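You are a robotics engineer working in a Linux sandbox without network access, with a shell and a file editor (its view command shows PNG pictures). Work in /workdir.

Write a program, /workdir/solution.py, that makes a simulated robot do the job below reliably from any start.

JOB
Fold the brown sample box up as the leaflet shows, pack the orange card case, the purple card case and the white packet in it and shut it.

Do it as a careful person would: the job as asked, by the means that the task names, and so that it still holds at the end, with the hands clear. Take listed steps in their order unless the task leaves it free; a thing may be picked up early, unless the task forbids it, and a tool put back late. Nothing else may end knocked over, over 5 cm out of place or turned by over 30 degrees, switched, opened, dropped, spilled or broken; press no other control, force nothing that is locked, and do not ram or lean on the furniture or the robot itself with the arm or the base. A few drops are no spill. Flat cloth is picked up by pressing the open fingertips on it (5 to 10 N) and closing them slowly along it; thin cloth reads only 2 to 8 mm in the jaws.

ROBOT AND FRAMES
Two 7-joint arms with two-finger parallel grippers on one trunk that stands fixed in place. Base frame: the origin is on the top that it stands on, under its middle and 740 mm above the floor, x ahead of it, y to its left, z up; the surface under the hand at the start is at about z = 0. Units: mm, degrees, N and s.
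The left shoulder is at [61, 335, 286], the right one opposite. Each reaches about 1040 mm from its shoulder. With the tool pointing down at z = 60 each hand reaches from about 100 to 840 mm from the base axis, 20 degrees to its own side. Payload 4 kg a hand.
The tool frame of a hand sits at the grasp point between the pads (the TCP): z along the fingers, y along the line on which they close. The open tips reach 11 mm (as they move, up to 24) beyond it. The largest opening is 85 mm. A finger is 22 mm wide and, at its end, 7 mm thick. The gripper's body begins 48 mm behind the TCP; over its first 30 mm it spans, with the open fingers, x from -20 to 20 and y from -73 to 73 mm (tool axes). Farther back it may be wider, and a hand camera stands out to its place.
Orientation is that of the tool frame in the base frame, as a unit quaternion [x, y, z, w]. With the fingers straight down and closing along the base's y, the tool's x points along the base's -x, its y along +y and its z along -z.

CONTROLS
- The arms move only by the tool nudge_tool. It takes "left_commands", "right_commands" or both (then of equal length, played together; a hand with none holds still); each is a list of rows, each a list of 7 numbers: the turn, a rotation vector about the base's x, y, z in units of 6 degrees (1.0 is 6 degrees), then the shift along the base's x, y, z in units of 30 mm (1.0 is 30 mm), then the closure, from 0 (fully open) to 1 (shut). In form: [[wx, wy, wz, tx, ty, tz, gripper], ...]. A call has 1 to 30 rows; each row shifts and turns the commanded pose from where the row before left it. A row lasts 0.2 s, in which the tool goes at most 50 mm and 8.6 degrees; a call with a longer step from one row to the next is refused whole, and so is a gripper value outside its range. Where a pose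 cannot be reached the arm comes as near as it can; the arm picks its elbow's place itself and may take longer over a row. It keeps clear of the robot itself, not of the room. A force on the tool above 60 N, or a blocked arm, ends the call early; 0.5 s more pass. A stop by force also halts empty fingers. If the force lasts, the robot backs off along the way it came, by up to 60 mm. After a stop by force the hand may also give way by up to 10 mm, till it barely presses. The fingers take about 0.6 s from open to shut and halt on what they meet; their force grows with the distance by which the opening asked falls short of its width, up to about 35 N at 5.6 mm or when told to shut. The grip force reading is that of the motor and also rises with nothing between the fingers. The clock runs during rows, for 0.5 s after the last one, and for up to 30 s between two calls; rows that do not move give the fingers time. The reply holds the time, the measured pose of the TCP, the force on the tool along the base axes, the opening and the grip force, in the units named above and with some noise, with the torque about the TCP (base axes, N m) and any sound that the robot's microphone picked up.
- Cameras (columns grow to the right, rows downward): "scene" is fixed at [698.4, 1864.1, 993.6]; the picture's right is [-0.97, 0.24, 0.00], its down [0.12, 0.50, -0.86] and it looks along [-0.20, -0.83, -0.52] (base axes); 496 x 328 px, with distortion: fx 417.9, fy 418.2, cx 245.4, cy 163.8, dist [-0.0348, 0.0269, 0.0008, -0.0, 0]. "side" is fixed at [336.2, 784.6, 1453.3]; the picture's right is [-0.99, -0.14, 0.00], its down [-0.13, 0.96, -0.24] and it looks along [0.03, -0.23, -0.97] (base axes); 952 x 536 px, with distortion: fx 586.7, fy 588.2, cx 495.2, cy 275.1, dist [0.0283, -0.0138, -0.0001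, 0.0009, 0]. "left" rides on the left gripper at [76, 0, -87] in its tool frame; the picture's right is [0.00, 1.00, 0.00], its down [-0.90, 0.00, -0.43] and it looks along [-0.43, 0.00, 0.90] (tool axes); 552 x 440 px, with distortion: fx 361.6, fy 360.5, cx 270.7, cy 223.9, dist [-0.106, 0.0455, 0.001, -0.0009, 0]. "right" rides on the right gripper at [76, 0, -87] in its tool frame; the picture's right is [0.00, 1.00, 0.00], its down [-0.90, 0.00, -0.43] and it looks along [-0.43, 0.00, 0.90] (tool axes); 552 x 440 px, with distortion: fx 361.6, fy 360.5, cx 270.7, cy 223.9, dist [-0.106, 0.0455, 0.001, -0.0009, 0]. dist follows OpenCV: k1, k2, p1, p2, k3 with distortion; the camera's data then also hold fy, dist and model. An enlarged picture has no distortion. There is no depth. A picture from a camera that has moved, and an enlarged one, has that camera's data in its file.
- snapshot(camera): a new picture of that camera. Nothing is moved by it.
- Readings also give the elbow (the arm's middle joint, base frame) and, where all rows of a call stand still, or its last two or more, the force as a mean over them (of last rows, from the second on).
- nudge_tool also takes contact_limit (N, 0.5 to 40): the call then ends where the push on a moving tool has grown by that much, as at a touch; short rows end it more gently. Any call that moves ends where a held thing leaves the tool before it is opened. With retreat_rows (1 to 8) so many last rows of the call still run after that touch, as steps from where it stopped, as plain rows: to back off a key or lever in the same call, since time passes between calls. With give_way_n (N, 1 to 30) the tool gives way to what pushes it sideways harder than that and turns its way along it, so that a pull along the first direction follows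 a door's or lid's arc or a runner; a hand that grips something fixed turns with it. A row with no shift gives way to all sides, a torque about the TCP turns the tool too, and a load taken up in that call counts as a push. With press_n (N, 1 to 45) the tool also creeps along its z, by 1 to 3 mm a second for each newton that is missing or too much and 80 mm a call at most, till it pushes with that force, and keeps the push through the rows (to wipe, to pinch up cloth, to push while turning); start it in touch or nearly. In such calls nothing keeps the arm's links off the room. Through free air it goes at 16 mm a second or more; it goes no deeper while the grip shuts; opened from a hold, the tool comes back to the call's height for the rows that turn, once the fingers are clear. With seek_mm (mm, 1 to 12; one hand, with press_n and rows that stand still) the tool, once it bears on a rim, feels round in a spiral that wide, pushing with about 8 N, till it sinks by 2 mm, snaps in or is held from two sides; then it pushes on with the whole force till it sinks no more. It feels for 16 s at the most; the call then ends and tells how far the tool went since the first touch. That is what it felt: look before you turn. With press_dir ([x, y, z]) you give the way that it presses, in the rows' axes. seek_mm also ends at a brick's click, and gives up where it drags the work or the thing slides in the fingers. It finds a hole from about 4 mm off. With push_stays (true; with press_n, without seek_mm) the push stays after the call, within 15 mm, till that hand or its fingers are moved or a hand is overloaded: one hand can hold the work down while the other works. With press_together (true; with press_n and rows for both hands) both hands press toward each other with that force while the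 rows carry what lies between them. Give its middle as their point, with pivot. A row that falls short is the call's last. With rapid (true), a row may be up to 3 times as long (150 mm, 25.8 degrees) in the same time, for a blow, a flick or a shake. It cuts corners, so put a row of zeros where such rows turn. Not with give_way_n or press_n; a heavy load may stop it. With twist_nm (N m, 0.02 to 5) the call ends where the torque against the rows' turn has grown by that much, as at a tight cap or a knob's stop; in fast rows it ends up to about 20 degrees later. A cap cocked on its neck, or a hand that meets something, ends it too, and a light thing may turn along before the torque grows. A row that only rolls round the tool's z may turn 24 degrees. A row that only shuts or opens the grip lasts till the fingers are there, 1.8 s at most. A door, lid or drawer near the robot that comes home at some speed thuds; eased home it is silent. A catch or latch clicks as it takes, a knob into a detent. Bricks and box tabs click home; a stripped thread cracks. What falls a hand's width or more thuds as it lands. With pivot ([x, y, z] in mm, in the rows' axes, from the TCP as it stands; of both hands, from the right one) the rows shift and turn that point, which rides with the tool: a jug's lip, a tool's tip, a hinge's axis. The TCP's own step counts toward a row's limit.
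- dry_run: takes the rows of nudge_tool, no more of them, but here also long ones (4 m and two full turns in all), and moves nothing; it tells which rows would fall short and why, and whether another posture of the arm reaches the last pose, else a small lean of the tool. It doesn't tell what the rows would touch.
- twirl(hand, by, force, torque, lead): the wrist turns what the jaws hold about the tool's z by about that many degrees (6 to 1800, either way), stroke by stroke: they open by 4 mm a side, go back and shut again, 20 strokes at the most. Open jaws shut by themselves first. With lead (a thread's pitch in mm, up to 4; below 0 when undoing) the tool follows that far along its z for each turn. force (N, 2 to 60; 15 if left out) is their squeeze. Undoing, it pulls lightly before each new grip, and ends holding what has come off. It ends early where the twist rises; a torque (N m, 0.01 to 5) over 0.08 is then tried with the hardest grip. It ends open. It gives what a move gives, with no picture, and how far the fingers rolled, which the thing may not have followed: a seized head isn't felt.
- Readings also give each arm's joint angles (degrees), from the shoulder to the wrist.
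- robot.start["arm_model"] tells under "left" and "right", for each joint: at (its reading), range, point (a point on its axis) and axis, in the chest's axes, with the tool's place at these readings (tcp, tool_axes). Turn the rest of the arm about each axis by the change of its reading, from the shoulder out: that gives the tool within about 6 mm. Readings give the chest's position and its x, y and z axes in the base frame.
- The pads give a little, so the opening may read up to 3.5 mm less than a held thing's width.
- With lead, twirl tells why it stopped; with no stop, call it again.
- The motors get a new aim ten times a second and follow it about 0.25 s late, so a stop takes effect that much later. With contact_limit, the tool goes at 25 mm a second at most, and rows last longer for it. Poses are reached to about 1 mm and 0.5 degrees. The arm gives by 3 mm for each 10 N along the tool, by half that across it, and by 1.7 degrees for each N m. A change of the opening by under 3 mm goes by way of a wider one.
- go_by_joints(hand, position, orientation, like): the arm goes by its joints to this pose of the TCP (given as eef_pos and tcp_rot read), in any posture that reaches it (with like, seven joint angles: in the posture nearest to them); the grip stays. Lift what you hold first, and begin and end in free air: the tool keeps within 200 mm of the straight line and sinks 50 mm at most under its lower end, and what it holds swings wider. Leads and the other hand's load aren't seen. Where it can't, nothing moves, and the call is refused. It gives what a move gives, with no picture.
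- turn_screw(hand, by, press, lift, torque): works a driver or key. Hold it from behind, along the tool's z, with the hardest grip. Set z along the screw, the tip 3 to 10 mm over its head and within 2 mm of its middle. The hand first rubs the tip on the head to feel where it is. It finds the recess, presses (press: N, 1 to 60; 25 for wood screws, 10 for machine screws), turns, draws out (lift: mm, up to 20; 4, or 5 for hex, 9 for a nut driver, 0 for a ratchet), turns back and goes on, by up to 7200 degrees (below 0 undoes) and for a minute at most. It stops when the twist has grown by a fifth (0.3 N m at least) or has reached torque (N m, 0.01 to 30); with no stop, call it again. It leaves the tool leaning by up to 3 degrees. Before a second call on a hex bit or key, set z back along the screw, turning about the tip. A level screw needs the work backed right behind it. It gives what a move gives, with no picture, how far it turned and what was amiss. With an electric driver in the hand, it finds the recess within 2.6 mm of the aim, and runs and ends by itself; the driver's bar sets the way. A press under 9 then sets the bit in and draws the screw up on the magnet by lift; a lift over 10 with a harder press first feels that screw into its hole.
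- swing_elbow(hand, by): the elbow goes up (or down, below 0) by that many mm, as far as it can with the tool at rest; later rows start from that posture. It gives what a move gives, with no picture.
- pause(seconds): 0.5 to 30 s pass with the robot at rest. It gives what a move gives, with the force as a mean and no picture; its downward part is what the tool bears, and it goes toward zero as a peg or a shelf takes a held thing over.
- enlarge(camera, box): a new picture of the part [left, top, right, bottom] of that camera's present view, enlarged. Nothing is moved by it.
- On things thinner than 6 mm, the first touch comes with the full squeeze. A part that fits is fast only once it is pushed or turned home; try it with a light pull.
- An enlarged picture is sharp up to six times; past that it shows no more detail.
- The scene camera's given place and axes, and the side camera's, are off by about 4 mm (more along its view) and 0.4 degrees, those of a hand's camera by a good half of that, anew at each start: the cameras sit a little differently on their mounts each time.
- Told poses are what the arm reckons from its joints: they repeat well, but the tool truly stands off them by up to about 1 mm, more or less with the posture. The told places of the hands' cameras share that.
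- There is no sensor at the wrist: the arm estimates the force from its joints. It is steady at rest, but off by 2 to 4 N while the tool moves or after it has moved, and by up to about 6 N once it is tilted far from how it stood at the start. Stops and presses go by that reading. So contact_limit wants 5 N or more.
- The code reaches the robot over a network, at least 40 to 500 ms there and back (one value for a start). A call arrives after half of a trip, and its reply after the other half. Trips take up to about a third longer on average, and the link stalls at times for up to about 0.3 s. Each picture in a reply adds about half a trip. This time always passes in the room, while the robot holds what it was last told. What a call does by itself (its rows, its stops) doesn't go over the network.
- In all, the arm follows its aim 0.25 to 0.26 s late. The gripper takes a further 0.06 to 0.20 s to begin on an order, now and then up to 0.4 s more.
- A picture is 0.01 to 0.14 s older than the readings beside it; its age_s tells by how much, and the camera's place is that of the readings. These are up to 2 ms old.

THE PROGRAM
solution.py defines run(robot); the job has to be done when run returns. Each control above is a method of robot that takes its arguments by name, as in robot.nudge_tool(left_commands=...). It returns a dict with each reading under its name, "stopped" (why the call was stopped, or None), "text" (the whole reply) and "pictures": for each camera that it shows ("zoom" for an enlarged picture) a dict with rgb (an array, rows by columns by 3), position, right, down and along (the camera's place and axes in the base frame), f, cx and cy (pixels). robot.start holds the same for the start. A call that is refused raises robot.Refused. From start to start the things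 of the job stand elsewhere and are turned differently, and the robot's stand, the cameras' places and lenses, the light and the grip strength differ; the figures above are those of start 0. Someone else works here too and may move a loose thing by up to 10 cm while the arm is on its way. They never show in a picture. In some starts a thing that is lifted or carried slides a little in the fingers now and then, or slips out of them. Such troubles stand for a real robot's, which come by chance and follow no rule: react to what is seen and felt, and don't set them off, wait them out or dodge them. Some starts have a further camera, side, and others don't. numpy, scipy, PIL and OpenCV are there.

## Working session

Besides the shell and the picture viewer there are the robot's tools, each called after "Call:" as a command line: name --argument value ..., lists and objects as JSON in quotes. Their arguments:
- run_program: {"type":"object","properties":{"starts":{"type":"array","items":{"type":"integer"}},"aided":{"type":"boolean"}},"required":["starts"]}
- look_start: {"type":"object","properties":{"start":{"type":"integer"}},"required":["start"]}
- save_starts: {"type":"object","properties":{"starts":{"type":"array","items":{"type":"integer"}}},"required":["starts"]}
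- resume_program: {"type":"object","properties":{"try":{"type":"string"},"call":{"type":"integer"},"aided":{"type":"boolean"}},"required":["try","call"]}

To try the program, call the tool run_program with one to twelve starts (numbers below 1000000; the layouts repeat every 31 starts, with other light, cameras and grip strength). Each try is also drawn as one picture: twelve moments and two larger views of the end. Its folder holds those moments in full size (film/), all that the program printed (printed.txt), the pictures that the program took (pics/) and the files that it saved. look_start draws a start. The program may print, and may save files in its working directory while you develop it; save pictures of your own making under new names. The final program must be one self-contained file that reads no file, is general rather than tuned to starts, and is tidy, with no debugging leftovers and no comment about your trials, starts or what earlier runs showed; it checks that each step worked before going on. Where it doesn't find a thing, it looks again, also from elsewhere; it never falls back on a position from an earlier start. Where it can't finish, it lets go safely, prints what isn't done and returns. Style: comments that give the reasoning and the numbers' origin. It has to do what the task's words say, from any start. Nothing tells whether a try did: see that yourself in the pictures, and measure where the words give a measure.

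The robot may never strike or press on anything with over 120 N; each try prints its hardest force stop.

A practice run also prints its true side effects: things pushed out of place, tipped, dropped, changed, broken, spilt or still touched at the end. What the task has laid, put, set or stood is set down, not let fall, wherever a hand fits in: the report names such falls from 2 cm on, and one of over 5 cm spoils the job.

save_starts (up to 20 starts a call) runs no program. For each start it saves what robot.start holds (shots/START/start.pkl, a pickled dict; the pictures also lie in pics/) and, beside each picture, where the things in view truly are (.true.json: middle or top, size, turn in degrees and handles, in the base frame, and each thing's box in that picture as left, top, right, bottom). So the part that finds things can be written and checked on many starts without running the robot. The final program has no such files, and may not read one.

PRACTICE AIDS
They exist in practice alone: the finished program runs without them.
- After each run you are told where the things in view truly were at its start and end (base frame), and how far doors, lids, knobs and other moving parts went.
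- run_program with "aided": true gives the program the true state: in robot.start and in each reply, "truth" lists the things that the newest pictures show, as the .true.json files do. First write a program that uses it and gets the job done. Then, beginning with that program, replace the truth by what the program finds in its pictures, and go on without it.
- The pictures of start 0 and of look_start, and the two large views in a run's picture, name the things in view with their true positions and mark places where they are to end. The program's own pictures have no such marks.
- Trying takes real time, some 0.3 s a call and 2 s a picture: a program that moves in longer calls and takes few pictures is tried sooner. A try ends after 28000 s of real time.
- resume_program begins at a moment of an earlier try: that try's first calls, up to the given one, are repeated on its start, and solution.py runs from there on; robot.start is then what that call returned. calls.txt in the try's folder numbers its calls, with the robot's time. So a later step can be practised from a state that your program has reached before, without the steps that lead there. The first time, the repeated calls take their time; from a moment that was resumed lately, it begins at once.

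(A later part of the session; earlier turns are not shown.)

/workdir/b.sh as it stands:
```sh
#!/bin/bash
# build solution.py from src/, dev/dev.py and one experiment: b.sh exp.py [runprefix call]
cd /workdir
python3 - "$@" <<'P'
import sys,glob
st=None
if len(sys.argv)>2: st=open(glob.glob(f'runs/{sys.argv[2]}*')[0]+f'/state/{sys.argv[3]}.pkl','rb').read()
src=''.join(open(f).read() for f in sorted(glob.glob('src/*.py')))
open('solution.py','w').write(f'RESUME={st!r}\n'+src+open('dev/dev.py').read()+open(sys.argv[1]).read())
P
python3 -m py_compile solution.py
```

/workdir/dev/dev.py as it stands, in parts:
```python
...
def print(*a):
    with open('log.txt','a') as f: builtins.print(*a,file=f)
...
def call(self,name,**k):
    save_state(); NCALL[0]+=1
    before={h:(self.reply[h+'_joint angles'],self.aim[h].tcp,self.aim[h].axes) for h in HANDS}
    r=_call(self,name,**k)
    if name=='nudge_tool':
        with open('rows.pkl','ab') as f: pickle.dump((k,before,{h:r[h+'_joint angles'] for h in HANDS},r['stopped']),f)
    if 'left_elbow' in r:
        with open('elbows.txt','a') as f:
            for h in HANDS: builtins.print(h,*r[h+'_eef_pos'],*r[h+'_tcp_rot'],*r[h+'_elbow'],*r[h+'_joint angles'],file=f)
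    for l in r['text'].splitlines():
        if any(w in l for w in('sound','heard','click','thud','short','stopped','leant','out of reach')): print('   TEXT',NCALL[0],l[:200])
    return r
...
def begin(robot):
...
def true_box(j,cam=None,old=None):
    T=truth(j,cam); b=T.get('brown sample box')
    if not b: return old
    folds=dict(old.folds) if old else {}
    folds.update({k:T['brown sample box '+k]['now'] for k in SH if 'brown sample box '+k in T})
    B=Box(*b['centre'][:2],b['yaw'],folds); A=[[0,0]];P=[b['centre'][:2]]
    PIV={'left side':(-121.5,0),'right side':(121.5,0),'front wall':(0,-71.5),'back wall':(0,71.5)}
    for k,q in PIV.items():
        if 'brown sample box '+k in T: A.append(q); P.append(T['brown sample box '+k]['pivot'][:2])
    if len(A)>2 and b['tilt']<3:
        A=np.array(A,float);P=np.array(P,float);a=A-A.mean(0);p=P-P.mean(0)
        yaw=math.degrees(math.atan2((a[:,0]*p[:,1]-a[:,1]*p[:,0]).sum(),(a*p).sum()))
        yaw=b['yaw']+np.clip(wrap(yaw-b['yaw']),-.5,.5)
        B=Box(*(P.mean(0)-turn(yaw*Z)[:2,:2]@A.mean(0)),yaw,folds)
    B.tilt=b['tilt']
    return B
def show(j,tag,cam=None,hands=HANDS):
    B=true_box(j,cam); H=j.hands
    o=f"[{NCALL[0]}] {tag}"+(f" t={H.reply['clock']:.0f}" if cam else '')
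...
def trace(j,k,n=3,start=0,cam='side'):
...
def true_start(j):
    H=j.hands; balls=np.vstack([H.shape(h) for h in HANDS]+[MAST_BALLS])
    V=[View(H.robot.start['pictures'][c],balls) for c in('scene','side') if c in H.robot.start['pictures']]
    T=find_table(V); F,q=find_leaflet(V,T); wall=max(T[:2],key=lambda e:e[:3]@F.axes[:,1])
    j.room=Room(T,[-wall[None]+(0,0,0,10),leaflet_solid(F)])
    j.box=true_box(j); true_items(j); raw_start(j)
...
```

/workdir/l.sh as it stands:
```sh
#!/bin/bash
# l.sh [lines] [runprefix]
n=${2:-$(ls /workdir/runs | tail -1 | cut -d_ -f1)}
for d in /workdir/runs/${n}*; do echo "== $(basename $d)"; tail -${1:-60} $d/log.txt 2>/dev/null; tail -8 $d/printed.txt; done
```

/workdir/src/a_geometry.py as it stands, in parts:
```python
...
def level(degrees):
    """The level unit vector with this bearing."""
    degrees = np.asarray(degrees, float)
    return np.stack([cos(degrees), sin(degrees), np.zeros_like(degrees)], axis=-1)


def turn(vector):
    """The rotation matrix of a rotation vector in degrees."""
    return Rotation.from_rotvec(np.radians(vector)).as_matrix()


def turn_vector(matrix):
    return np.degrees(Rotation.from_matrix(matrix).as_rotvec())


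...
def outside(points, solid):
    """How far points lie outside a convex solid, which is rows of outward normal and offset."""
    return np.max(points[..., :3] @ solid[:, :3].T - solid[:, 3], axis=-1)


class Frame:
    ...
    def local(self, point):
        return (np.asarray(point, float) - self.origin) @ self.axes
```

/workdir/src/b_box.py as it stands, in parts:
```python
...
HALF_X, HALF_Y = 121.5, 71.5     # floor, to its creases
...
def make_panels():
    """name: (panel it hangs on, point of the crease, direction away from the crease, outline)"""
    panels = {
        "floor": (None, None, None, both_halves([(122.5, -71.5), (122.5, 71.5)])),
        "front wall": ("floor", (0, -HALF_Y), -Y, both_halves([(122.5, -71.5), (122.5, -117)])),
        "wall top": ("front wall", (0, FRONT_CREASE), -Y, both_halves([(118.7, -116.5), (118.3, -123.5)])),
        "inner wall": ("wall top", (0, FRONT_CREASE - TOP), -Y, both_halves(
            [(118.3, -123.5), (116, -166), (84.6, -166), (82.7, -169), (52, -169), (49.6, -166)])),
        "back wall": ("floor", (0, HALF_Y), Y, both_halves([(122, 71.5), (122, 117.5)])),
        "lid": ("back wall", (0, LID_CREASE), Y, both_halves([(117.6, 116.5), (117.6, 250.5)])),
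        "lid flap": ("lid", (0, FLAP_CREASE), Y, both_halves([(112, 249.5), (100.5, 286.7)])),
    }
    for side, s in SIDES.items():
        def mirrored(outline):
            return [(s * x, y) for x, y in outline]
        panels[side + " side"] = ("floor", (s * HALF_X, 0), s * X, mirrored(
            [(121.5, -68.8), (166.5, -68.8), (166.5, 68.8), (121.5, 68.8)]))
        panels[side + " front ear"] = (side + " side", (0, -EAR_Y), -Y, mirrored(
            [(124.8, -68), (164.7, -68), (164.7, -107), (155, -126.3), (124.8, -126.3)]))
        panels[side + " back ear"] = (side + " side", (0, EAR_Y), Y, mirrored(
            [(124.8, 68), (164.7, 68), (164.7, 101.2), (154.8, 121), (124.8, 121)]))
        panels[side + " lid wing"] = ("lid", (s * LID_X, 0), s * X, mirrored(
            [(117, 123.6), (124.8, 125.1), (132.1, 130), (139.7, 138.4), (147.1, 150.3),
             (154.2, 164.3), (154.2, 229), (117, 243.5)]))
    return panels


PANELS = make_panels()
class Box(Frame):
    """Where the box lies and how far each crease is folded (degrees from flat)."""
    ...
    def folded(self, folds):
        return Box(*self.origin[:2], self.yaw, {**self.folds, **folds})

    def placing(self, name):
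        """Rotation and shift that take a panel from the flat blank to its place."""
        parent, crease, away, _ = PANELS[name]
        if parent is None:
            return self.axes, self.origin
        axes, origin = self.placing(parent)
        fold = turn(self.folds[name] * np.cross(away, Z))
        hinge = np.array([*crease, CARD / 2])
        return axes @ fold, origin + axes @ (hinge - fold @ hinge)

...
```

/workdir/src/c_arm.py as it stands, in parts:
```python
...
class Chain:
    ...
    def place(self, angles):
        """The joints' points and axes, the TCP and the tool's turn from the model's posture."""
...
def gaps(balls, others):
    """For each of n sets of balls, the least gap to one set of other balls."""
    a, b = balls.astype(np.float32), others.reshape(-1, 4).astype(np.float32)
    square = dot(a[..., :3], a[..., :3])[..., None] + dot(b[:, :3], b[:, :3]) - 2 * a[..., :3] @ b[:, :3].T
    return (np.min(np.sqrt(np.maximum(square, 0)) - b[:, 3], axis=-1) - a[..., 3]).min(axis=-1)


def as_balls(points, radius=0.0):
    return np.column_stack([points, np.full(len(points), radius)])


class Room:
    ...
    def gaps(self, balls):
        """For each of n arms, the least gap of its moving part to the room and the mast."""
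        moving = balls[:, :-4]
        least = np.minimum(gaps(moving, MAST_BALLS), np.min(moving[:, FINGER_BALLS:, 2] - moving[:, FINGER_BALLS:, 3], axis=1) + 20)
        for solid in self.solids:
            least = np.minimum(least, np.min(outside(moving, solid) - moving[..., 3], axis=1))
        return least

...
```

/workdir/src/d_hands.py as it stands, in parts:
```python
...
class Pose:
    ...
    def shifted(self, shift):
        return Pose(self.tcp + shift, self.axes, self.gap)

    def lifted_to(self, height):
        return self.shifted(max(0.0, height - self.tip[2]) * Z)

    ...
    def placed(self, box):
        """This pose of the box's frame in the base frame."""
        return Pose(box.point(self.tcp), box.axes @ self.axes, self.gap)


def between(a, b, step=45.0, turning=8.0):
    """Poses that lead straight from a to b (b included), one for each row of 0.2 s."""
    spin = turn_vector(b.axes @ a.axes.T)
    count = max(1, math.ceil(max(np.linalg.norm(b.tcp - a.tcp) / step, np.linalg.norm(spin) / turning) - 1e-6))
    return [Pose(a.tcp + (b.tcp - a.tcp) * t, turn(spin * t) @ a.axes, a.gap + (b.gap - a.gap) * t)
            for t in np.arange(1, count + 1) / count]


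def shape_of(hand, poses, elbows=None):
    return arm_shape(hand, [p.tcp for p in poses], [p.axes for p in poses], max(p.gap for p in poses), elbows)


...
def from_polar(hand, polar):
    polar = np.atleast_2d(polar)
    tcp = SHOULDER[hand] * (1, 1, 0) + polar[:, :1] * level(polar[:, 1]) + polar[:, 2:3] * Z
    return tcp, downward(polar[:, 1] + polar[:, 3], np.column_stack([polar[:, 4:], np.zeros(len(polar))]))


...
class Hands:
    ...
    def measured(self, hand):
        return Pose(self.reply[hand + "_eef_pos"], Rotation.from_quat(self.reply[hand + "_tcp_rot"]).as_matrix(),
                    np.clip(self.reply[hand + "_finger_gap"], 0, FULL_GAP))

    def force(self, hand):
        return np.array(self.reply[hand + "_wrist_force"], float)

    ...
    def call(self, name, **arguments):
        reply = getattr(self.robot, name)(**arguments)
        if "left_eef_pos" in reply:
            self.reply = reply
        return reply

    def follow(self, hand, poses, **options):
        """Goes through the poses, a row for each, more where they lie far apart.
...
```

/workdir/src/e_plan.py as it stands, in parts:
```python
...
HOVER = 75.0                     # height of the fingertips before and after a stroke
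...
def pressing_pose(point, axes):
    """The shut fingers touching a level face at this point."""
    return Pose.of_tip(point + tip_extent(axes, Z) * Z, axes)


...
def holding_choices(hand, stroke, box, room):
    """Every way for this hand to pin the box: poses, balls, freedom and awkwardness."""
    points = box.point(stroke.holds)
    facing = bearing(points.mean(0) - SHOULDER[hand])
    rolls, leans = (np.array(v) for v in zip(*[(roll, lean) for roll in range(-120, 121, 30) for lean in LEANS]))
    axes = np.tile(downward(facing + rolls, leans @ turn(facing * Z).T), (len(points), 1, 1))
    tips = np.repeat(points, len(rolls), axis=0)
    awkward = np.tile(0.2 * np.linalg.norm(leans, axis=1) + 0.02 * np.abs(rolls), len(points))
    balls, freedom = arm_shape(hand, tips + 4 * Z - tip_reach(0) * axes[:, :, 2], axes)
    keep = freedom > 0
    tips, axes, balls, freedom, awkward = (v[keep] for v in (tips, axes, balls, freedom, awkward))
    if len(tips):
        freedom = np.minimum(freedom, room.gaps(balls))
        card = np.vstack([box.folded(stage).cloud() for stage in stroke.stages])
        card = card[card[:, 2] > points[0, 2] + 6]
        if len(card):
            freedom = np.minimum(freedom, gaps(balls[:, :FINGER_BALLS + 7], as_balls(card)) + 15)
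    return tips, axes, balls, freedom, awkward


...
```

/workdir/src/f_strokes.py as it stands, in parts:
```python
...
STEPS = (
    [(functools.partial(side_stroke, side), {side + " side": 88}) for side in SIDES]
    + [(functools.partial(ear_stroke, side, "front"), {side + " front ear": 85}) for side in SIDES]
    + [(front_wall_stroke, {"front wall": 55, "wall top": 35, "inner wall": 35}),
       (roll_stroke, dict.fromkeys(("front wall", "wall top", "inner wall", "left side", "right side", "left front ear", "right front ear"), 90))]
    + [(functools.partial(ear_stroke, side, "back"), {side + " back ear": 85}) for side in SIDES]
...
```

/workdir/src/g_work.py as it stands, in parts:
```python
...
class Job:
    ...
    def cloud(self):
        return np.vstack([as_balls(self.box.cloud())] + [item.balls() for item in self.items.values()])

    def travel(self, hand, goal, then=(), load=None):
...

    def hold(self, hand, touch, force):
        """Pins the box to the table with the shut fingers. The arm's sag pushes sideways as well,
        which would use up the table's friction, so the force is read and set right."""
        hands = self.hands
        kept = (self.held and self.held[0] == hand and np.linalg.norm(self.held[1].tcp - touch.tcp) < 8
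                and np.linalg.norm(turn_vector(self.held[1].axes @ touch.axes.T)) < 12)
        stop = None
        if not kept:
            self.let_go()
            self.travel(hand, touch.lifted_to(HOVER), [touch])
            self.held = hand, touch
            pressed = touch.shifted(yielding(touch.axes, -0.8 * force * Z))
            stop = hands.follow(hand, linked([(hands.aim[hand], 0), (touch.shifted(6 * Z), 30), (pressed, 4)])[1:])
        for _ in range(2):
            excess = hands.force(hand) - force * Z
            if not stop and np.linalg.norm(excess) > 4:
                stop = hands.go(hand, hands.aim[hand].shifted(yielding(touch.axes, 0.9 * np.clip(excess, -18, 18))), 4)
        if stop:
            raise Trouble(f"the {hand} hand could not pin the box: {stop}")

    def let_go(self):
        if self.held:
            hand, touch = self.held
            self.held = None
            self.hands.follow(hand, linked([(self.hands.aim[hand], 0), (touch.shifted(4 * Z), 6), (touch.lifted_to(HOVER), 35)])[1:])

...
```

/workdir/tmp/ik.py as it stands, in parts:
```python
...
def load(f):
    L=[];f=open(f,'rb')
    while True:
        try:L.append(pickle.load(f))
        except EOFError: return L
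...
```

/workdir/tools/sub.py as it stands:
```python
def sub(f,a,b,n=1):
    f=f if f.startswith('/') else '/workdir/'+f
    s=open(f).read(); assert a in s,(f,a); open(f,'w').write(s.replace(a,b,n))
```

```bash
cd /workdir && ./l.sh 80 | cut -c1-230
```

```text
== 042_start26
   plan 30 worker right cam -90 hold [0.0, 102.0, 6.0] roll 0 lean [9.0, -11.0]
   TEXT 202 right hand out of reach, approached as far as the arm can: row 1
   TEXT 204 left hand out of reach, approached as far as the arm can: row 1
   TEXT 209 right hand out of reach, approached as far as the arm can: row 1
[210] ready t=353 box [428.0, -90.0] y176.0 TILT3 FW=89 WT=88 IW=91 BW=3 LID=5 LS=89 LBE=80 RS=89 RBE=83 | l [0.3, 101.4, 5.5] f[0, 0, 24] | r [-121.3, -5.9, 75.8] f[0, 1, 1] g29.9
[211] 6 d[-0.6, 0.6] 0.1 TILT3  | r [-121.3, -4.1, 19.0] f[1, 2, 0] g2.8
[212] 9 aim [-121.5, -2.6, 27.9]  d[-0.7, 1.6] 0.1 TILT9 BW=9 | r [-121.2, -2.0, 27.0] f[0, 2, -3] g2.8
[213] 12 aim [-121.5, 9.1, 49.5]  d[-0.1, 7.6] 0.1 TILT27 BW=26 LS=89 LBE=80 | r [-121.6, 9.0, 48.6] f[-1, 1, -2] g3.2
[214] 15 aim [-121.5, 27.0, 66.4]  d[-0.1, 20.6] 0.1 TILT45 WT=82 IW=97 BW=44 LS=90 LBE=86 RBE=85 | r [-121.6, 26.3, 64.9] f[0, -2, -2] g2.8
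[215] 18 aim [-121.5, 41.5, 74.3]  d[0.1, 32.7] 0.1 TILT56 BW=56 LBE=87 RBE=86 | r [-121.7, 40.4, 73.1] f[0, -2, -2] g2.8
[216] 21 aim [-121.5, 20.5, 61.4]  d[-0.8, 16.6] 0.1 TILT39 BW=39 LBE=85 RBE=84 | r [-121.6, 20.7, 60.4] f[1, 1, -1] g2.8
[217] 24 aim [-121.5, 4.5, 42.7]  d[-1.0, 5.5] 0.1 TILT21 BW=21 LBE=81 RBE=82 | r [-121.8, 5.7, 41.8] f[0, 3, -1] g2.8
[218] 27 aim [-121.5, -5.0, 20.0]  d[-0.6, 0.6] 0.1 TILT3 BW=3 LBE=80 | r [-121.8, -3.8, 19.1] f[1, 5, 0] g2.8
[219] 30 aim [-121.5, -5.1, 20.5]  d[-0.7, 1.6] 0.1 TILT9 BW=9 | r [-121.8, -3.9, 19.9] f[1, 1, 1] g29.9
[220] 33 aim [-121.5, -5.1, 75.0]  d[-0.7, 1.6] 0.1 TILT9  | r [-121.2, -4.7, 75.0] f[0, 0, 0] g29.9
[222] free t=370 box [429.2, -90.0] y175.7 FW=89 WT=82 IW=97 BW=11 LID=6 LS=90 LBE=80 RS=89 RBE=82 | l [0.4, 101.8, 74.9] f[-1, 0, 1] | r [-121.4, -5.0, 74.8] f[0, 1, 1] g29.9
   plan 35 worker right cam -172 hold [55.0, 195.0, 3.0] roll 2 lean [0.0, 0.0]
   TEXT 224 right hand out of reach, approached as far as the arm can: row 1
[230] ready t=382 box [429.0, -93.0] y176.0 TILT16 WT=82 IW=97 BW=11 LID=5 LS=90 LBE=79 RS=89 RBE=82 | l [54.1, 196.0, 2.9] f[1, -3, 26] | r [-172.5, 197.4, 74.9] f[0, 1, 1]
[231] 20 d[-0.1, 4.0] -0.7 TILT16 LW=12 | r [-163.1, 200.2, 6.8] f[-10, 3, 0]
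[232] 26 aim [-150.6, 197.0, 23.3]  d[-0.1, 4.0] -0.7 TILT16 LW=43 | r [-154.9, 198.4, 24.5] f[-6, 3, 1]
[233] 32 aim [-130.8, 197.0, 31.5]  d[-0.1, 4.0] -0.7 TILT16 LW=82 | r [-133.8, 196.9, 33.4] f[-5, 1, 3]
[234] 38 aim [-107.0, 197.0, 24.3]  d[-0.1, 4.0] -0.7 TILT16 LW=128 | r [-109.1, 196.9, 26.3] f[-4, 1, 3]
[235] 44 aim [-98.1, 197.0, 6.4]  d[-0.1, 4.0] -0.7 TILT16 LW=171 | r [-98.0, 196.8, 7.4] f[0, 2, 6]
[236] 50 aim [-139.7, 197.0, 29.2]  d[-0.1, 4.0] -0.7 TILT16 LW=89 | r [-140.5, 196.9, 29.8] f[0, 1, 2]
[237] 56 aim [-145.7, 197.0, 75.0]  d[-0.1, 4.0] -0.7 TILT16  | r [-145.6, 196.7, 75.6] f[-1, 0, 1]
[238] end t=397 box [429.0, -94.0] y175.0 TILT16 WT=82 IW=97 BW=11 LID=5 LS=90 LBE=79 LW=89 RS=89 RBE=82 | l [54.5, 196.3, 2.9] f[1, -3, 26] | r [-145.6, 196.7, 75.6] f[-1, 0, 1]
   plan 27 worker left cam 95 hold [-20.0, 220.0, 7.0] roll 6 lean [-8.0, 39.0]
   TEXT 242 right hand out of reach, approached as far as the arm can: row 1
   TEXT 247 left hand out of reach, approached as far as the arm can: row 1
[248] ready t=412 box [406.1, -83.4] y152.2 WT=82 IW=97 BW=13 LID=6 LS=90 LBE=79 LW=89 RS=89 RBE=82 | l [168.9, 197.5, 75.5] f[1, 1, 1] | r [-20.8, 222.4, 3.1] f[1, 0, 35]
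[249] 20 d[24.5, -4.9] -23.0 TILT17 LID=4 FL=0 | l [150.1, 197.4, 6.1] f[1, 1, 3]
[250] 26 aim [145.9, 197.0, 23.2]  d[23.8, -8.0] -23.0 TILT9  | l [145.1, 197.2, 23.5] f[0, 1, 0]
[251] 32 aim [126.1, 197.0, 31.5]  d[23.8, -8.0] -23.0 TILT6  | l [125.6, 197.5, 32.0] f[0, 1, 2]
[252] 38 aim [102.3, 197.0, 24.3]  d[23.8, -8.0] -23.0 TILT8  | l [101.7, 197.3, 24.4] f[0, -1, 0]
[253] 44 aim [93.4, 197.0, 6.4]  d[24.6, -5.9] -23.0 TILT15  | l [93.0, 198.0, 6.6] f[-1, -1, 0]
[254] 50 aim [135.0, 197.0, 29.2]  d[23.8, -8.0] -23.0 TILT7  | l [134.5, 197.7, 29.5] f[-1, 1, 1]
[255] 56 aim [141.0, 197.0, 75.0]  d[23.5, -8.6] -22.7  | l [140.8, 197.2, 74.5] f[0, -1, -1]
[256] end t=428 box [406.3, -83.4] y152.3 WT=82 IW=97 BW=12 LID=5 LS=90 LBE=79 LW=89 RS=89 RBE=82 | l [140.8, 197.2, 74.5] f[0, -1, -1] | r [-20.8, 222.4, 3.1] f[0, 0, 35]
Traceback (most recent call last):
  File "solution.py", line 1375, in run
    try: main(robot)
         ~~~~^^^^^^^
  File "solution.py", line 1398, in main
    k=STEPS[i][0](j.box.folds); trace(j,k,6,20); show(j,'end','side'); flat(j)
                                ~~~~~^^^^^^^^^^
  File "solution.py", line 1348, in trace
    plan=share(k,j.box,j.room,j.held); j.plan=plan; show_plan(j)
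                                                    ~~~~~~~~~^^^
  File "solution.py", line 1341, in show_plan
    p=j.plan; q=to_polar(OTHER[p.worker],p.hold)
                         ~~~~~^^^^^^^^^^
KeyError: None
```

```bash
cd /workdir && python3 - <<'P'
import sys; sys.path.insert(0,'tools')
from sub import sub
sub('src/b_box.py','''    def placing(self, name):
        """Rotation and shift that take a panel from the flat blank to its place."""
        parent, crease, away, _ = PANELS[name]
        if parent is None:
            return self.axes, self.origin
''','''    def lid_down(self):
        """The box with its lid pinned to the table: the back wall's crease then tips the tray up."""
        bend = self.folds["back wall"] + self.folds["lid"]
        return self.folded({"floor": bend, "back wall": bend, "lid": 0.0})

    def placing(self, name):
        """Rotation and shift that take a panel from the flat blank to its place."""
        parent, crease, away, _ = PANELS[name]
''')
sub('src/b_box.py','axes, origin = self.placing(parent)\n','axes, origin = self.placing(parent) if parent else (self.axes, self.origin)\n')
sub('src/b_box.py','"floor": (None, None, None,','"floor": (None, (0, HALF_Y), -Y,')
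sub('src/g_work.py','''        return np.vstack([as_balls(self.box.cloud())] + [item''','''        box = self.box.lid_down() if self.held and self.box.local(self.held[1].tip)[1] > HALF_Y else self.box
        return np.vstack([as_balls(box.cloud())] + [item''')
sub('src/g_work.py','''            self.travel(hand, touch.lifted_to(HOVER), [touch])
            self.held''','''            self.travel(hand, self.above(touch), [touch])
            self.held''')
sub('src/g_work.py','(touch.lifted_to(HOVER), 35)])[1:])','(self.above(touch), 25)])[1:])')
sub('src/g_work.py','''    def hold(self, hand, touch, force):''','''    def above(self, touch):
        """Where a hand waits before it pins the box. A lid that stands off the table comes down on an arc."""
        if self.box.local(touch.tip)[1] > HALF_Y and self.box.folds["back wall"] > 6:
            return touch.shifted(self.box.axes @ (0, -12, HOVER + 10))
        return touch.lifted_to(HOVER)

    def hold(self, hand, touch, force):''')
sub('src/e_plan.py','''        card = np.vstack([box.folded(stage).cloud() for stage in stroke.stages])''','''        pinned = box.lid_down() if stroke.holds[0, 1] > HALF_Y else box
        card = np.vstack([pinned.folded(stage).cloud() for stage in stroke.stages])''')
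sub('dev/dev.py',"    B.tilt=b['tilt']\n","""    B.tilt=b['tilt']
    if b['tilt']>=3 and 'brown sample box back wall' in T:
        p=T['brown sample box back wall']['pivot']; B=Box(*(np.array(p[:2])-turn(b['yaw']*Z)[:2,:2]@(0,71.5)),b['yaw'],folds); B.tilt=b['tilt']
""")
sub('dev/dev.py',"if any(w in l for w in('sound','heard','click','thud','short','stopped','leant','out of reach')):","if name!='swing_elbow' and any(w in l for w in('sound','heard','click','thud','short','stopped','leant','out of reach')):")
P
cat > dev/e26.py <<'E'
def main(robot):
    j=begin(robot); H=j.hands; j.box=true_box(j,'side',j.box)
    for i in (10,11):
        k=STEPS[i][0](j.box.folds); trace(j,k,4,16); show(j,'end','side'); j.box=true_box(j,None,j.box)
    j.let_go(); show(j,'free','side')
E
./b.sh dev/e26.py 042_start26 238 && echo ok
```

```text
ok
```

Call:
resume_program --try "042_start26" --call 238 --aided true

```text
start 26: the program ran to its end; ended at 458 s after 40 calls; force stops 0; side effects: none; picture: runs/043_start26/film.png
truly, at the start (base frame, mm): brown sample box middle [218.0, 77.0, 2.0], turned 172.0 degrees; orange card case middle [474.0, -4.0, 9.0], turned -36.0 degrees; brown sample box inside top [218.0, 75.0, 3.0], turned 172.0 degrees; purple card case middle [364.0, -264.0, 9.0], turned -152.0 degrees; white packet middle [483.0, -217.0, 10.0], turned -101.0 degrees; brown sample box left front ear middle [374.0, 152.0, 2.0], turned to -0.0 degrees (shut 90.0, open 0.0); brown sample box left side middle [361.0, 56.0, 2.0], turned to 0.0 degrees (shut 90.0, open 0.0); brown sample box left back ear middle [347.0, -36.0, 2.0], turned to 0.0 degrees (shut 90.0, open 0.0); brown sample box front wall middle [231.0, 170.0, 2.0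], turned to -0.0 degrees (shut 90.0, open 0.0); brown sample box wall top middle [235.0, 196.0, 2.0], turned to -0.0 degrees (shut 90.0, open 0.0); brown sample box inner wall middle [239.0, 221.0, 2.0], turned to -0.0 degrees (shut 90.0, open 0.0); brown sample box left lid wing middle [324.0, -127.0, 2.0], turned to 0.0 degrees (shut 90.0, open 0.0); brown sample box back wall middle [204.0, -16.0, 2.0], turned to -0.0 degrees (shut 90.0, open 0.0); brown sample box lid flap middle [179.0, -188.0, 2.0], turned to 0.0 degrees (shut 90.0, open 0.0); brown sample box lid middle [191.0, -104.0, 2.0], turned to -0.0 degrees (shut 90.0, open 0.0); brown sample box right front ear middle [89.0, 194.0, 2.0], turned to -0.0 degrees (shut 90.0, open 0.0)
truly, at the end (base frame, mm): brown sample box middle [428.0, -88.0, 2.0], turned 176.0 degrees; orange card case middle [704.0, -236.0, 9.0], turned -66.0 degrees; brown sample box inside top [428.0, -89.0, 3.0], turned 176.0 degrees; purple card case middle [354.0, -480.0, 9.0], turned 169.0 degrees; white packet middle [494.0, -515.0, 10.0], turned -139.0 degrees; brown sample box lid flap middle [411.0, -348.0, 54.0], turned to 0.1 degrees (shut 90.0, open 0.0); brown sample box lid middle [417.0, -267.0, 30.0], turned to 5.2 degrees (shut 90.0, open 0.0); brown sample box back wall middle [422.0, -181.0, 6.0], turned to 11.5 degrees (shut 90.0, open 0.0); brown sample box right lid wing middle [300.0, -257.0, 47.0], turned to 88.5 degrees (shut 90.0, open 0.0); brown sample box right back ear middle [327.0, -153.0, 25.0], turned to 82.5 degrees (shut 90.0, open 0.0); brown sample box left lid wing middle [534.0, -272.0, 47.0], turned to 89.0 degrees (shut 90.0, open 0.0); brown sample box left back ear middle [520.0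, -167.0, 24.0], turned to 79.2 degrees (shut 90.0, open 0.0); brown sample box right side middle [306.0, -80.0, 24.0], turned to 88.8 degrees (shut 90.0, open 0.0); brown sample box wall top middle [432.0, -19.0, 47.0], turned to 82.3 degrees (shut 90.0, open 0.0); brown sample box inner wall middle [432.0, -23.0, 25.0], turned to 96.7 degrees (shut 90.0, open 0.0); brown sample box left side middle [549.0, -95.0, 24.0], turned to 89.8 degrees (shut 90.0, open 0.0)
truly, parts that move: brown sample box left front ear turns from 90 (shut) to 0 (open) degrees: -0 at the start, -0 to -0 on the way, -0 at the end; brown sample box left side turns from 90 (shut) to 0 (open) degrees: 0 at the start, 0 to 90 on the way, 89.8 at the end; brown sample box left back ear turns from 90 (shut) to 0 (open) degrees: 0 at the start, 0 to 87.1 on the way, 79.2 at the end; brown sample box front wall turns from 90 (shut) to 0 (open) degrees: -0 at the start, -0 to 89.4 on the way, 89.4 at the end; brown sample box wall top turns from 90 (shut) to 0 (open) degrees: -0 at the start, -0 to 87.7 on the way, 82.3 at the end; brown sample box inner wall turns from 90 (shut) to 0 (open) degrees: -0 at the start, -0 to 96.7 on the way, 96.7 at the end; brown sample box left lid wing turns from 90 (shut) to 0 (open) degrees: 0 at the start, 0 to 170.8 on the way, 89 at the end; brown sample box back wall turns from 90 (shut) to 0 (open) degrees: -0 at the start, -0 to 56.2 on the way, 11.5 at the end
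```

```bash
cd /workdir && ./l.sh 80 | cut -c1-230
```

```text
== 043_start26
   plan 27 worker left cam 95 hold [-55.0, 220.0, 7.0] roll 7 lean [-8.0, 39.0]
[246] ready t=407 box [430.2, -90.8] y175.0 TILT16 WT=82 IW=97 BW=11 LID=4 LS=90 LBE=79 LW=89 RS=89 RBE=82 | l [167.7, 197.3, 76.1] f[0, -1, 0] | r [-54.7, 222.3, 5.3] f[1, -1, 36]
[247] 16 d[0.0, 0.0] 0.0 TILT16 RW=6 | l [158.7, 198.0, 3.3] f[11, -1, 3]
[248] 20 aim [150.8, 197.1, 5.1]  d[0.0, 0.0] 0.0 TILT16  | l [159.3, 197.1, 3.1] f[10, -1, 3]
[249] 24 aim [148.5, 196.9, 18.0]  d[0.0, 0.0] 0.0 TILT16 RW=25 | l [156.1, 196.6, 14.8] f[8, -1, 1]
[250] 28 aim [141.1, 197.0, 27.6]  d[0.0, 0.0] 0.0 TILT16 RW=51 | l [146.3, 196.3, 25.7] f[5, -1, 1]
[251] 32 aim [126.1, 197.0, 31.5]  d[0.0, 0.0] 0.0 TILT16 RW=80 | l [129.6, 196.4, 33.6] f[5, -4, 7]
[252] 36 aim [109.1, 197.0, 28.8]  d[0.0, 0.0] 0.0 TILT16 RW=113 | l [110.7, 197.2, 30.7] f[2, 0, 7]
[253] 40 aim [97.2, 197.0, 18.0]  d[0.0, 0.0] 0.0 TILT16 RW=145 | l [97.4, 197.6, 19.8] f[2, 1, 5]
[254] 44 aim [93.4, 197.0, 6.4]  d[0.0, 0.0] 0.0 TILT16 RW=170 | l [91.8, 197.7, 8.2] f[0, 0, 6]
[255] 48 aim [114.4, 197.0, 30.2]  d[0.0, 0.0] 0.0 TILT16 RW=112 | l [115.4, 196.7, 29.7] f[1, -1, 0]
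[256] 52 aim [141.0, 197.0, 75.0]  d[0.0, 0.0] 0.0 TILT16 RW=88 | l [141.7, 196.7, 75.2] f[-1, 0, 0]
[257] end t=424 box [430.2, -90.8] y175.0 TILT16 WT=82 IW=97 BW=11 LID=4 LS=90 LBE=79 LW=89 RS=89 RBE=82 RW=88 | l [141.7, 196.7, 75.2] f[-1, 0, 0] | r [-55.0, 222.5, 5.3] f[0, -1, 36]
   plan 13 worker right cam 175 hold [25.0, 135.0, 3.0] roll 61 lean [0.0, 0.0]
[264] ready t=437 box [430.2, -90.8] y175.0 TILT16 WT=82 IW=97 BW=11 LID=4 LS=90 LBE=79 LW=89 RS=89 RBE=82 RW=88 | l [25.1, 136.1, 2.8] f[1, -1, 26] | r [-29.4, 300.9, 74.9] f[0, 1, 0]
[265] 16 d[2.4, -1.9] 1.0 TILT15 FL=-0 | r [-29.5, 277.7, 5.1] f[0, 0, 3]
[266] 20 aim [-29.7, 277.0, 5.9]  d[2.4, -1.9] 1.0 TILT15  | r [-29.4, 277.1, 6.4] f[0, 0, 1]
[267] 24 aim [-29.9, 276.8, 15.7]  d[2.4, -1.9] 1.0 TILT15  | r [-30.0, 276.6, 16.1] f[0, 0, 1]
[268] 28 aim [-30.0, 273.9, 25.9]  d[2.4, -1.9] 1.0 TILT15  | r [-29.6, 274.2, 26.5] f[1, -1, 0]
[269] 32 aim [-30.0, 260.2, 31.2]  d[2.4, -1.9] 1.0 TILT15  | r [-30.2, 260.5, 30.9] f[-1, 1, 1]
[270] 36 aim [-30.0, 242.3, 29.8]  d[2.4, -1.9] 1.0 TILT15  | r [-30.0, 242.4, 29.8] f[-1, 1, 0]
[271] 40 aim [-30.0, 230.1, 20.6]  d[2.4, -1.9] 1.0 TILT15  | r [-29.7, 230.4, 20.2] f[0, 3, 1]
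[272] 44 aim [-30.0, 225.3, 5.8]  d[2.4, -1.9] 1.0 TILT15  | r [-29.9, 225.2, 5.6] f[0, 1, 2]
[273] 48 aim [-30.0, 229.0, 15.1]  d[2.4, -1.9] 1.0 TILT15  | r [-29.7, 229.2, 15.4] f[0, 0, 0]
[274] 52 aim [-30.0, 264.5, 30.2]  d[2.4, -1.9] 1.0 TILT15  | r [-29.6, 264.6, 30.3] f[0, 0, 2]
[275] 56 aim [-30.0, 270.5, 75.0]  d[2.4, -1.9] 1.0 TILT15  | r [-29.4, 270.6, 75.4] f[-1, 0, 1]
[276] end t=455 box [428.0, -88.7] y176.0 TILT15 WT=82 IW=97 BW=11 LID=4 LS=90 LBE=79 LW=89 RS=89 RBE=82 RW=88 | l [25.1, 134.2, 2.8] f[2, -3, 28] | r [-29.4, 270.6, 75.4] f[-1, 0, 1]
[278] free t=458 box [427.9, -87.7] y176.4 WT=82 IW=97 BW=12 LID=5 LS=90 LBE=79 LW=89 RS=89 RBE=82 RW=88 | l [25.0, 123.9, 88.1] f[0, 0, 1] | r [-26.9, 273.0, 74.6] f[0, 0, 2]
```

```bash
cd /workdir && cat > dev/e27.py <<'E'
def main(robot):
    j=begin(robot); H=j.hands
    way=[p.placed(j.box) for p in j.plan.way]
    H.follow('right',way[1:5]); show(j,'5','side')
    for i in range(5,18):
        H.follow('right',way[i:i+1]); show(j,f"{i} aim {j.box.local(way[i].tip).round(1).tolist()}",hands=['right'])
        if i==7: H.call('snapshot',camera='right')
E
./b.sh dev/e27.py 043_start26 264 && echo ok
```

```text
ok
```

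Call:
resume_program --try "043_start26" --call 264 --aided true

```text
start 26: the program ran to its end; ended at 450 s after 16 calls; force stops 0; side effects: samples lid is still touched; picture: runs/044_start26/film.png
truly, at the start (base frame, mm): brown sample box middle [218.0, 77.0, 2.0], turned 172.0 degrees; orange card case middle [474.0, -4.0, 9.0], turned -36.0 degrees; brown sample box inside top [218.0, 75.0, 3.0], turned 172.0 degrees; purple card case middle [364.0, -264.0, 9.0], turned -152.0 degrees; white packet middle [483.0, -217.0, 10.0], turned -101.0 degrees; brown sample box left front ear middle [374.0, 152.0, 2.0], turned to -0.0 degrees (shut 90.0, open 0.0); brown sample box left side middle [361.0, 56.0, 2.0], turned to 0.0 degrees (shut 90.0, open 0.0); brown sample box left back ear middle [347.0, -36.0, 2.0], turned to 0.0 degrees (shut 90.0, open 0.0); brown sample box front wall middle [231.0, 170.0, 2.0], turned to -0.0 degrees (shut 90.0, open 0.0); brown sample box wall top middle [235.0, 196.0, 2.0], turned to -0.0 degrees (shut 90.0, open 0.0); brown sample box inner wall middle [239.0, 221.0, 2.0], turned to -0.0 degrees (shut 90.0, open 0.0); brown sample box left lid wing middle [324.0, -127.0, 2.0], turned to 0.0 degrees (shut 90.0, open 0.0); brown sample box back wall middle [204.0, -16.0, 2.0], turned to -0.0 degrees (shut 90.0, open 0.0); brown sample box lid flap middle [179.0, -188.0, 2.0], turned to 0.0 degrees (shut 90.0, open 0.0); brown sample box lid middle [191.0, -104.0, 2.0], turned to -0.0 degrees (shut 90.0, open 0.0); brown sample box right front ear middle [89.0, 194.0, 2.0], turned to -0.0 degrees (shut 90.0, open 0.0)
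truly, at the end (base frame, mm): brown sample box middle [428.0, -91.0, 24.0], turned 176.0 degrees; orange card case middle [704.0, -236.0, 9.0], turned -66.0 degrees; brown sample box inside top [428.0, -93.0, 25.0], turned 176.0 degrees; purple card case middle [354.0, -480.0, 9.0], turned 169.0 degrees; white packet middle [494.0, -515.0, 10.0], turned -139.0 degrees; brown sample box lid flap middle [410.0, -356.0, 2.0], turned to -0.0 degrees (shut 90.0, open 0.0); brown sample box back wall middle [422.0, -182.0, 3.0], turned to 11.2 degrees (shut 90.0, open 0.0); brown sample box lid middle [416.0, -271.0, 1.0], turned to 4.3 degrees (shut 90.0, open 0.0); brown sample box right back ear middle [326.0, -160.0, 27.0], turned to 82.5 degrees (shut 90.0, open 0.0); brown sample box right lid wing middle [299.0, -266.0, 18.0], turned to 88.5 degrees (shut 90.0, open 0.0); brown sample box left lid wing middle [533.0, -282.0, 18.0], turned to 89.0 degrees (shut 90.0, open 0.0); brown sample box left back ear middle [519.0, -174.0, 26.0], turned to 79.3 degrees (shut 90.0, open 0.0); brown sample box right side middle [306.0, -89.0, 46.0], turned to 88.8 degrees (shut 90.0, open 0.0); brown sample box left side middle [549.0, -105.0, 46.0], turned to 89.8 degrees (shut 90.0, open 0.0); brown sample box wall top middle [431.0, -37.0, 86.0], turned to 82.4 degrees (shut 90.0, open 0.0); brown sample box front wall middle [432.0, -28.0, 65.0], turned to 89.4 degrees (shut 90.0, open 0.0)
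truly, parts that move: brown sample box left front ear turns from 90 (shut) to 0 (open) degrees: -0 at the start, -0 to -0 on the way, -0 at the end; brown sample box left side turns from 90 (shut) to 0 (open) degrees: 0 at the start, 0 to 89.9 on the way, 89.8 at the end; brown sample box left back ear turns from 90 (shut) to 0 (open) degrees: 0 at the start, 0 to 79.3 on the way, 79.3 at the end; brown sample box front wall turns from 90 (shut) to 0 (open) degrees: -0 at the start, -0 to 89.4 on the way, 89.4 at the end; brown sample box wall top turns from 90 (shut) to 0 (open) degrees: -0 at the start, -0 to 82.4 on the way, 82.4 at the end; brown sample box inner wall turns from 90 (shut) to 0 (open) degrees: -0 at the start, -0 to -0 on the way, -0 at the end; brown sample box left lid wing turns from 90 (shut) to 0 (open) degrees: 0 at the start, 0 to 89.1 on the way, 89 at the end; brown sample box back wall turns from 90 (shut) to 0 (open) degrees: -0 at the start, -0 to 11.4 on the way, 11.2 at the end
```

```bash
cd /workdir && ./l.sh 80 | cut -c1-230; ls runs/044*/pics | tail
```

```text
== 044_start26
[266] 5 t=439 box [430.2, -90.8] y175.0 TILT16 FW=89 WT=82 BW=11 LID=4 LS=90 LBE=79 LW=89 RS=89 RBE=82 RW=88 | l [25.3, 136.0, 2.9] f[1, -1, 26] | r [-30.3, 300.7, 3.3] f[0, 0, 3]
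[267] 5 aim [-30.0, 300.7, -0.6] d[0.0, 0.0] 0.0 TILT16  | r [-29.8, 300.7, 0.1] f[-1, 0, 3]
[268] 6 aim [-30.0, 300.7, -0.6] d[0.0, 0.0] 0.0 TILT16  | r [-29.8, 300.7, 0.1] f[0, 0, 4]
[269] 7 aim [-30.0, 297.0, -0.6] d[0.0, 0.0] 0.0 TILT16  | r [-30.2, 297.3, 0.2] f[0, 1, 2]
[271] 8 aim [-30.0, 293.4, -0.6] d[0.0, 0.0] 0.0 TILT16  | r [-30.5, 294.3, -0.0] f[0, 3, 4]
[272] 9 aim [-30.0, 289.8, -0.6] d[0.0, 0.0] 0.0 TILT16  | r [-30.4, 291.7, 0.3] f[0, 5, 4]
[273] 10 aim [-30.0, 286.1, -0.6] d[0.0, 0.0] 0.0 TILT16  | r [-30.5, 290.8, 0.3] f[0, 9, 3]
[274] 11 aim [-30.0, 282.5, -0.6] d[0.0, 0.0] 0.0 TILT16  | r [-30.3, 289.8, 0.2] f[-1, 13, 3]
[275] 12 aim [-30.0, 278.9, -0.6] d[1.3, -1.0] 1.0 TILT16  | r [-31.2, 288.1, 0.2] f[-1, 16, 2]
[276] 13 aim [-30.0, 278.9, -0.6] d[1.3, -1.0] 1.0 TILT16  | r [-31.3, 288.1, 0.2] f[-1, 17, 2]
[277] 14 aim [-30.0, 278.9, 1.5] d[2.4, -1.9] 1.0 TILT16 FL=3 | r [-32.0, 287.1, 1.4] f[-2, 15, 2]
[278] 15 aim [-29.9, 278.6, 3.0] d[2.4, -1.9] 1.0 TILT15 FL=-0 | r [-30.4, 278.9, 4.4] f[0, 2, 3]
[279] 16 aim [-29.8, 278.2, 4.5] d[2.4, -1.9] 1.0 TILT15  | r [-29.0, 278.3, 5.1] f[1, 0, 2]
[280] 17 aim [-29.7, 277.7, 6.0] d[2.4, -1.9] 1.0 TILT15  | r [-29.7, 278.3, 6.1] f[1, 0, 0]
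319_side.json
319_side.png
321_side.json
321_side.png
326_right.json
326_right.png
```

```bash
cd /workdir && tail -32 runs/043_start26/calls.txt | cut -c1-260; python3 - <<'P'
import pickle,numpy as np
np.set_printoptions(suppress=True,precision=2,linewidth=170)
f=open('/workdir/runs/043_start26/rows.pkl','rb');L=[]
while True:
    try:L.append(pickle.load(f))
    except EOFError: break
for k,b,a,s in L[17:25]:
    for h in('left','right'):
        if h+'_commands' in k: r=np.array(k[h+'_commands']); print(h,len(r),b[h][1],r[:,3:6].sum(0)*30)
P
```

```text
247 411.1 s nudge_tool
248 412.6 s nudge_tool
249 414.0 s nudge_tool
250 415.5 s nudge_tool
251 416.9 s nudge_tool
252 418.4 s nudge_tool
253 419.8 s nudge_tool
254 421.3 s nudge_tool
255 422.7 s nudge_tool
256 424.3 s nudge_tool
257 424.4 s snapshot
258 427.0 s nudge_tool
259 430.4 s nudge_tool
260 432.7 s nudge_tool
261 433.9 s nudge_tool
262 435.0 s nudge_tool
263 437.1 s nudge_tool
264 437.2 s snapshot
265 441.1 s nudge_tool
266 442.6 s nudge_tool
267 444.0 s nudge_tool
268 445.5 s nudge_tool
269 447.0 s nudge_tool
270 448.4 s nudge_tool
271 449.9 s nudge_tool
272 451.3 s nudge_tool
273 452.8 s nudge_tool
274 454.3 s nudge_tool
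275 455.4 s nudge_tool
276 455.5 s snapshot
277 458.1 s nudge_tool
278 458.2 s snapshot
left 8 [ 394.6 -210.6  110.5] [ -1.04 -12.48 -94.45]
left 3 [ 393.56 -223.08   16.05] [-2.4   5.   -5.83]
left 2 [ 391.16 -218.08   10.22] [-1.47  1.73 -4.73]
right 7 [ 468.63 -317.73  109.99] [-34.71 -75.2  -11.57]
right 16 [ 433.4 -393.    98.3] [  6.67  22.06 -70.83]
right 4 [ 440.07 -370.94   27.47] [1.4  1.08 1.08]
right 4 [ 441.47 -369.86   28.55] [-0.34  0.22  9.97]
right 4 [ 441.13 -369.63   38.51] [-3.25  3.25 10.73]
```

View /workdir/runs/044_start26/pics/326_right.png

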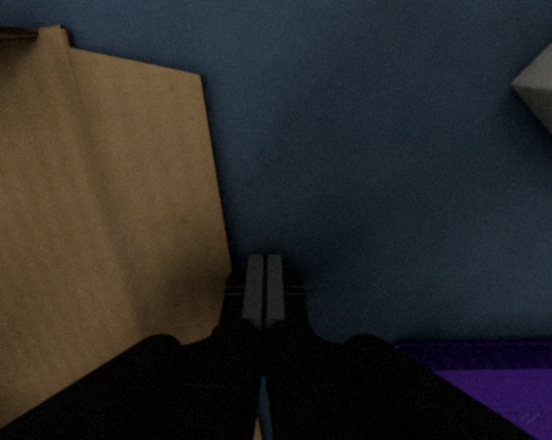

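```bash
cd /workdir && cat > dev/e28.py <<'E'
def main(robot):
    j=begin(robot); H=j.hands; true_start(j); D=[]
    hand='left' if j.box.origin[1]<250 else 'right'
    rng=np.random.default_rng(int(j.box.origin[0]))
    n=0
    while n<9:
        pol=np.array([(330,480,620)[n%3]+rng.uniform(-30,30),rng.uniform(-100,100),20,rng.uniform(-90,90),*(rng.uniform(0,38)*(n>2)*level(rng.uniform(0,360))[:2])])
        tcp,axes=from_polar(hand,pol); touch=pressing_pose(tcp[0]*(1,1,0),axes[0]); p=touch.tip
        balls,slack=shape_of(hand,[touch])
        if slack[0]<10 or j.room.gaps(balls)[0]<20 or outside(p,j.room.table)>-40 or gaps(balls[:,:11],j.cloud())[0]<25: continue
        try: j.travel(hand,touch.lifted_to(40),[touch])
        except Trouble as e: print(e); continue
        n+=1
        for d in ((0,0,5),(0,0,-8),(0,0,-16),(5,0,-16),(-5,0,-16),(0,5,-16),(0,-5,-16),(0,0,-22),(0,0,-8),(0,0,5),(0,0,40)):
            r=H.follow(hand,between(H.aim[hand],touch.shifted(np.array(d,float)),12)+[touch.shifted(np.array(d,float))]*2)
            m=H.measured(hand); D.append((hand,n,d,H.aim[hand].tcp,H.aim[hand].axes,m.tcp,m.axes,H.force(hand),H.reply[hand+'_ft_torque'],H.reply[hand+'_joint angles'],r))
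    pickle.dump((D,robot.start['arm_model'],robot.start['chest position']),open('stiff.pkl','wb'))
E
./b.sh dev/e28.py && echo ok
```

```text
ok
```

Call:
run_program --starts '[0,26]' --aided true

```text
start 0: the simulator could not run this start; take another

start 26: the simulator could not run this start; take another
```

```bash
cd /workdir && ./l.sh 20 | cut -c1-200; cat > tmp/st.py <<'E'
import sys; sys.path.insert(0,'tools')
exec(open('tools/off.py').read())
np.set_printoptions(suppress=True,precision=1,linewidth=170)
for f in glob.glob('runs/045*/stiff.pkl'):
    D,M,C=pickle.load(open(f,'rb'))
    for hand,n,d,at,aa,mt,ma,F,T,q,r in D:
        if n in(1,3): print(hand[0],n,d,mt-at,turn_vector(ma@aa.T),F,np.array(T),r or '')
E
python3 tmp/st.py
```

```text
== 045_start0
== 045_start26
```

```bash
cd /workdir && ls -la runs/045*; cat runs/045*/*.txt | head -30
```

```text
runs/045_start0:
total 100
drwxr-xr-x  5 agent agent  4096 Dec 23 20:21 .
drwxr-xr-x 51 agent agent  4096 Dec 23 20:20 ..
drwxr-xr-x  2 agent agent  4096 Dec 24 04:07 .link
-rw-r--r--  1 agent agent   393 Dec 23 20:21 elbows.txt
drwxr-xr-x  2 agent agent  4096 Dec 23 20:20 pics
-rw-r--r--  1 agent agent     0 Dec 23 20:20 printed.txt
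-rw-r--r--  1 agent agent  3665 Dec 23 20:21 rows.pkl
-rw-r--r--  1 agent agent 72789 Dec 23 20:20 solution.py
drwxr-xr-x  2 agent agent  4096 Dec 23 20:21 state

runs/045_start26:
total 100
drwxr-xr-x  5 agent agent  4096 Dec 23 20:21 .
drwxr-xr-x 51 agent agent  4096 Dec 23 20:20 ..
drwxr-xr-x  2 agent agent  4096 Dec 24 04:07 .link
-rw-r--r--  1 agent agent   418 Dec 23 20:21 elbows.txt
drwxr-xr-x  2 agent agent  4096 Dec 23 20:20 pics
-rw-r--r--  1 agent agent     0 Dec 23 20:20 printed.txt
-rw-r--r--  1 agent agent  3665 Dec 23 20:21 rows.pkl
-rw-r--r--  1 agent agent 72789 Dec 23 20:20 solution.py
drwxr-xr-x  2 agent agent  4096 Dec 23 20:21 state
left 430.0 456.1 265.2 0.772 0.635 0.001 0.0 160.1 347.9 694.1 -7.1 13.7 14.9 99.1 -3.7 67.6 -55.8
right 375.1 30.9 314.9 0.0 1.0 0.0 0.0 174.0 -207.1 671.9 48.9 23.5 0.2 75.1 -0.1 81.3 131.4
left 430.0 456.1 265.2 0.772 0.636 0.001 0.0 159.0 347.8 694.0 -7.1 13.7 15.0 99.1 -3.7 67.6 -56.0
right 375.0 31.1 314.9 0.581 0.814 -0.001 0.003 154.1 -188.0 671.0 58.2 23.7 14.7 75.4 -5.6 81.7 65.0
left 438.0 141.4 274.5 0.727 -0.686 -0.002 -0.001 192.1 306.0 684.8 12.6 18.8 -18.8 91.1 6.4 71.4 54.1
right 454.9 -297.9 315.1 -0.001 1.0 0.001 0.001 216.9 -505.0 635.0 -45.2 34.8 -84.7 89.5 34.7 87.3 140.0
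left 438.0 141.6 274.6 0.727 -0.687 -0.002 -0.001 190.9 307.0 685.0 12.6 18.8 -18.9 91.1 6.4 71.3 54.2
right 455.2 -297.5 315.2 0.846 0.533 -0.001 -0.001 169.0 -412.1 683.9 -33.6 19.6 -52.7 89.5 15.7 78.9 43.9
```

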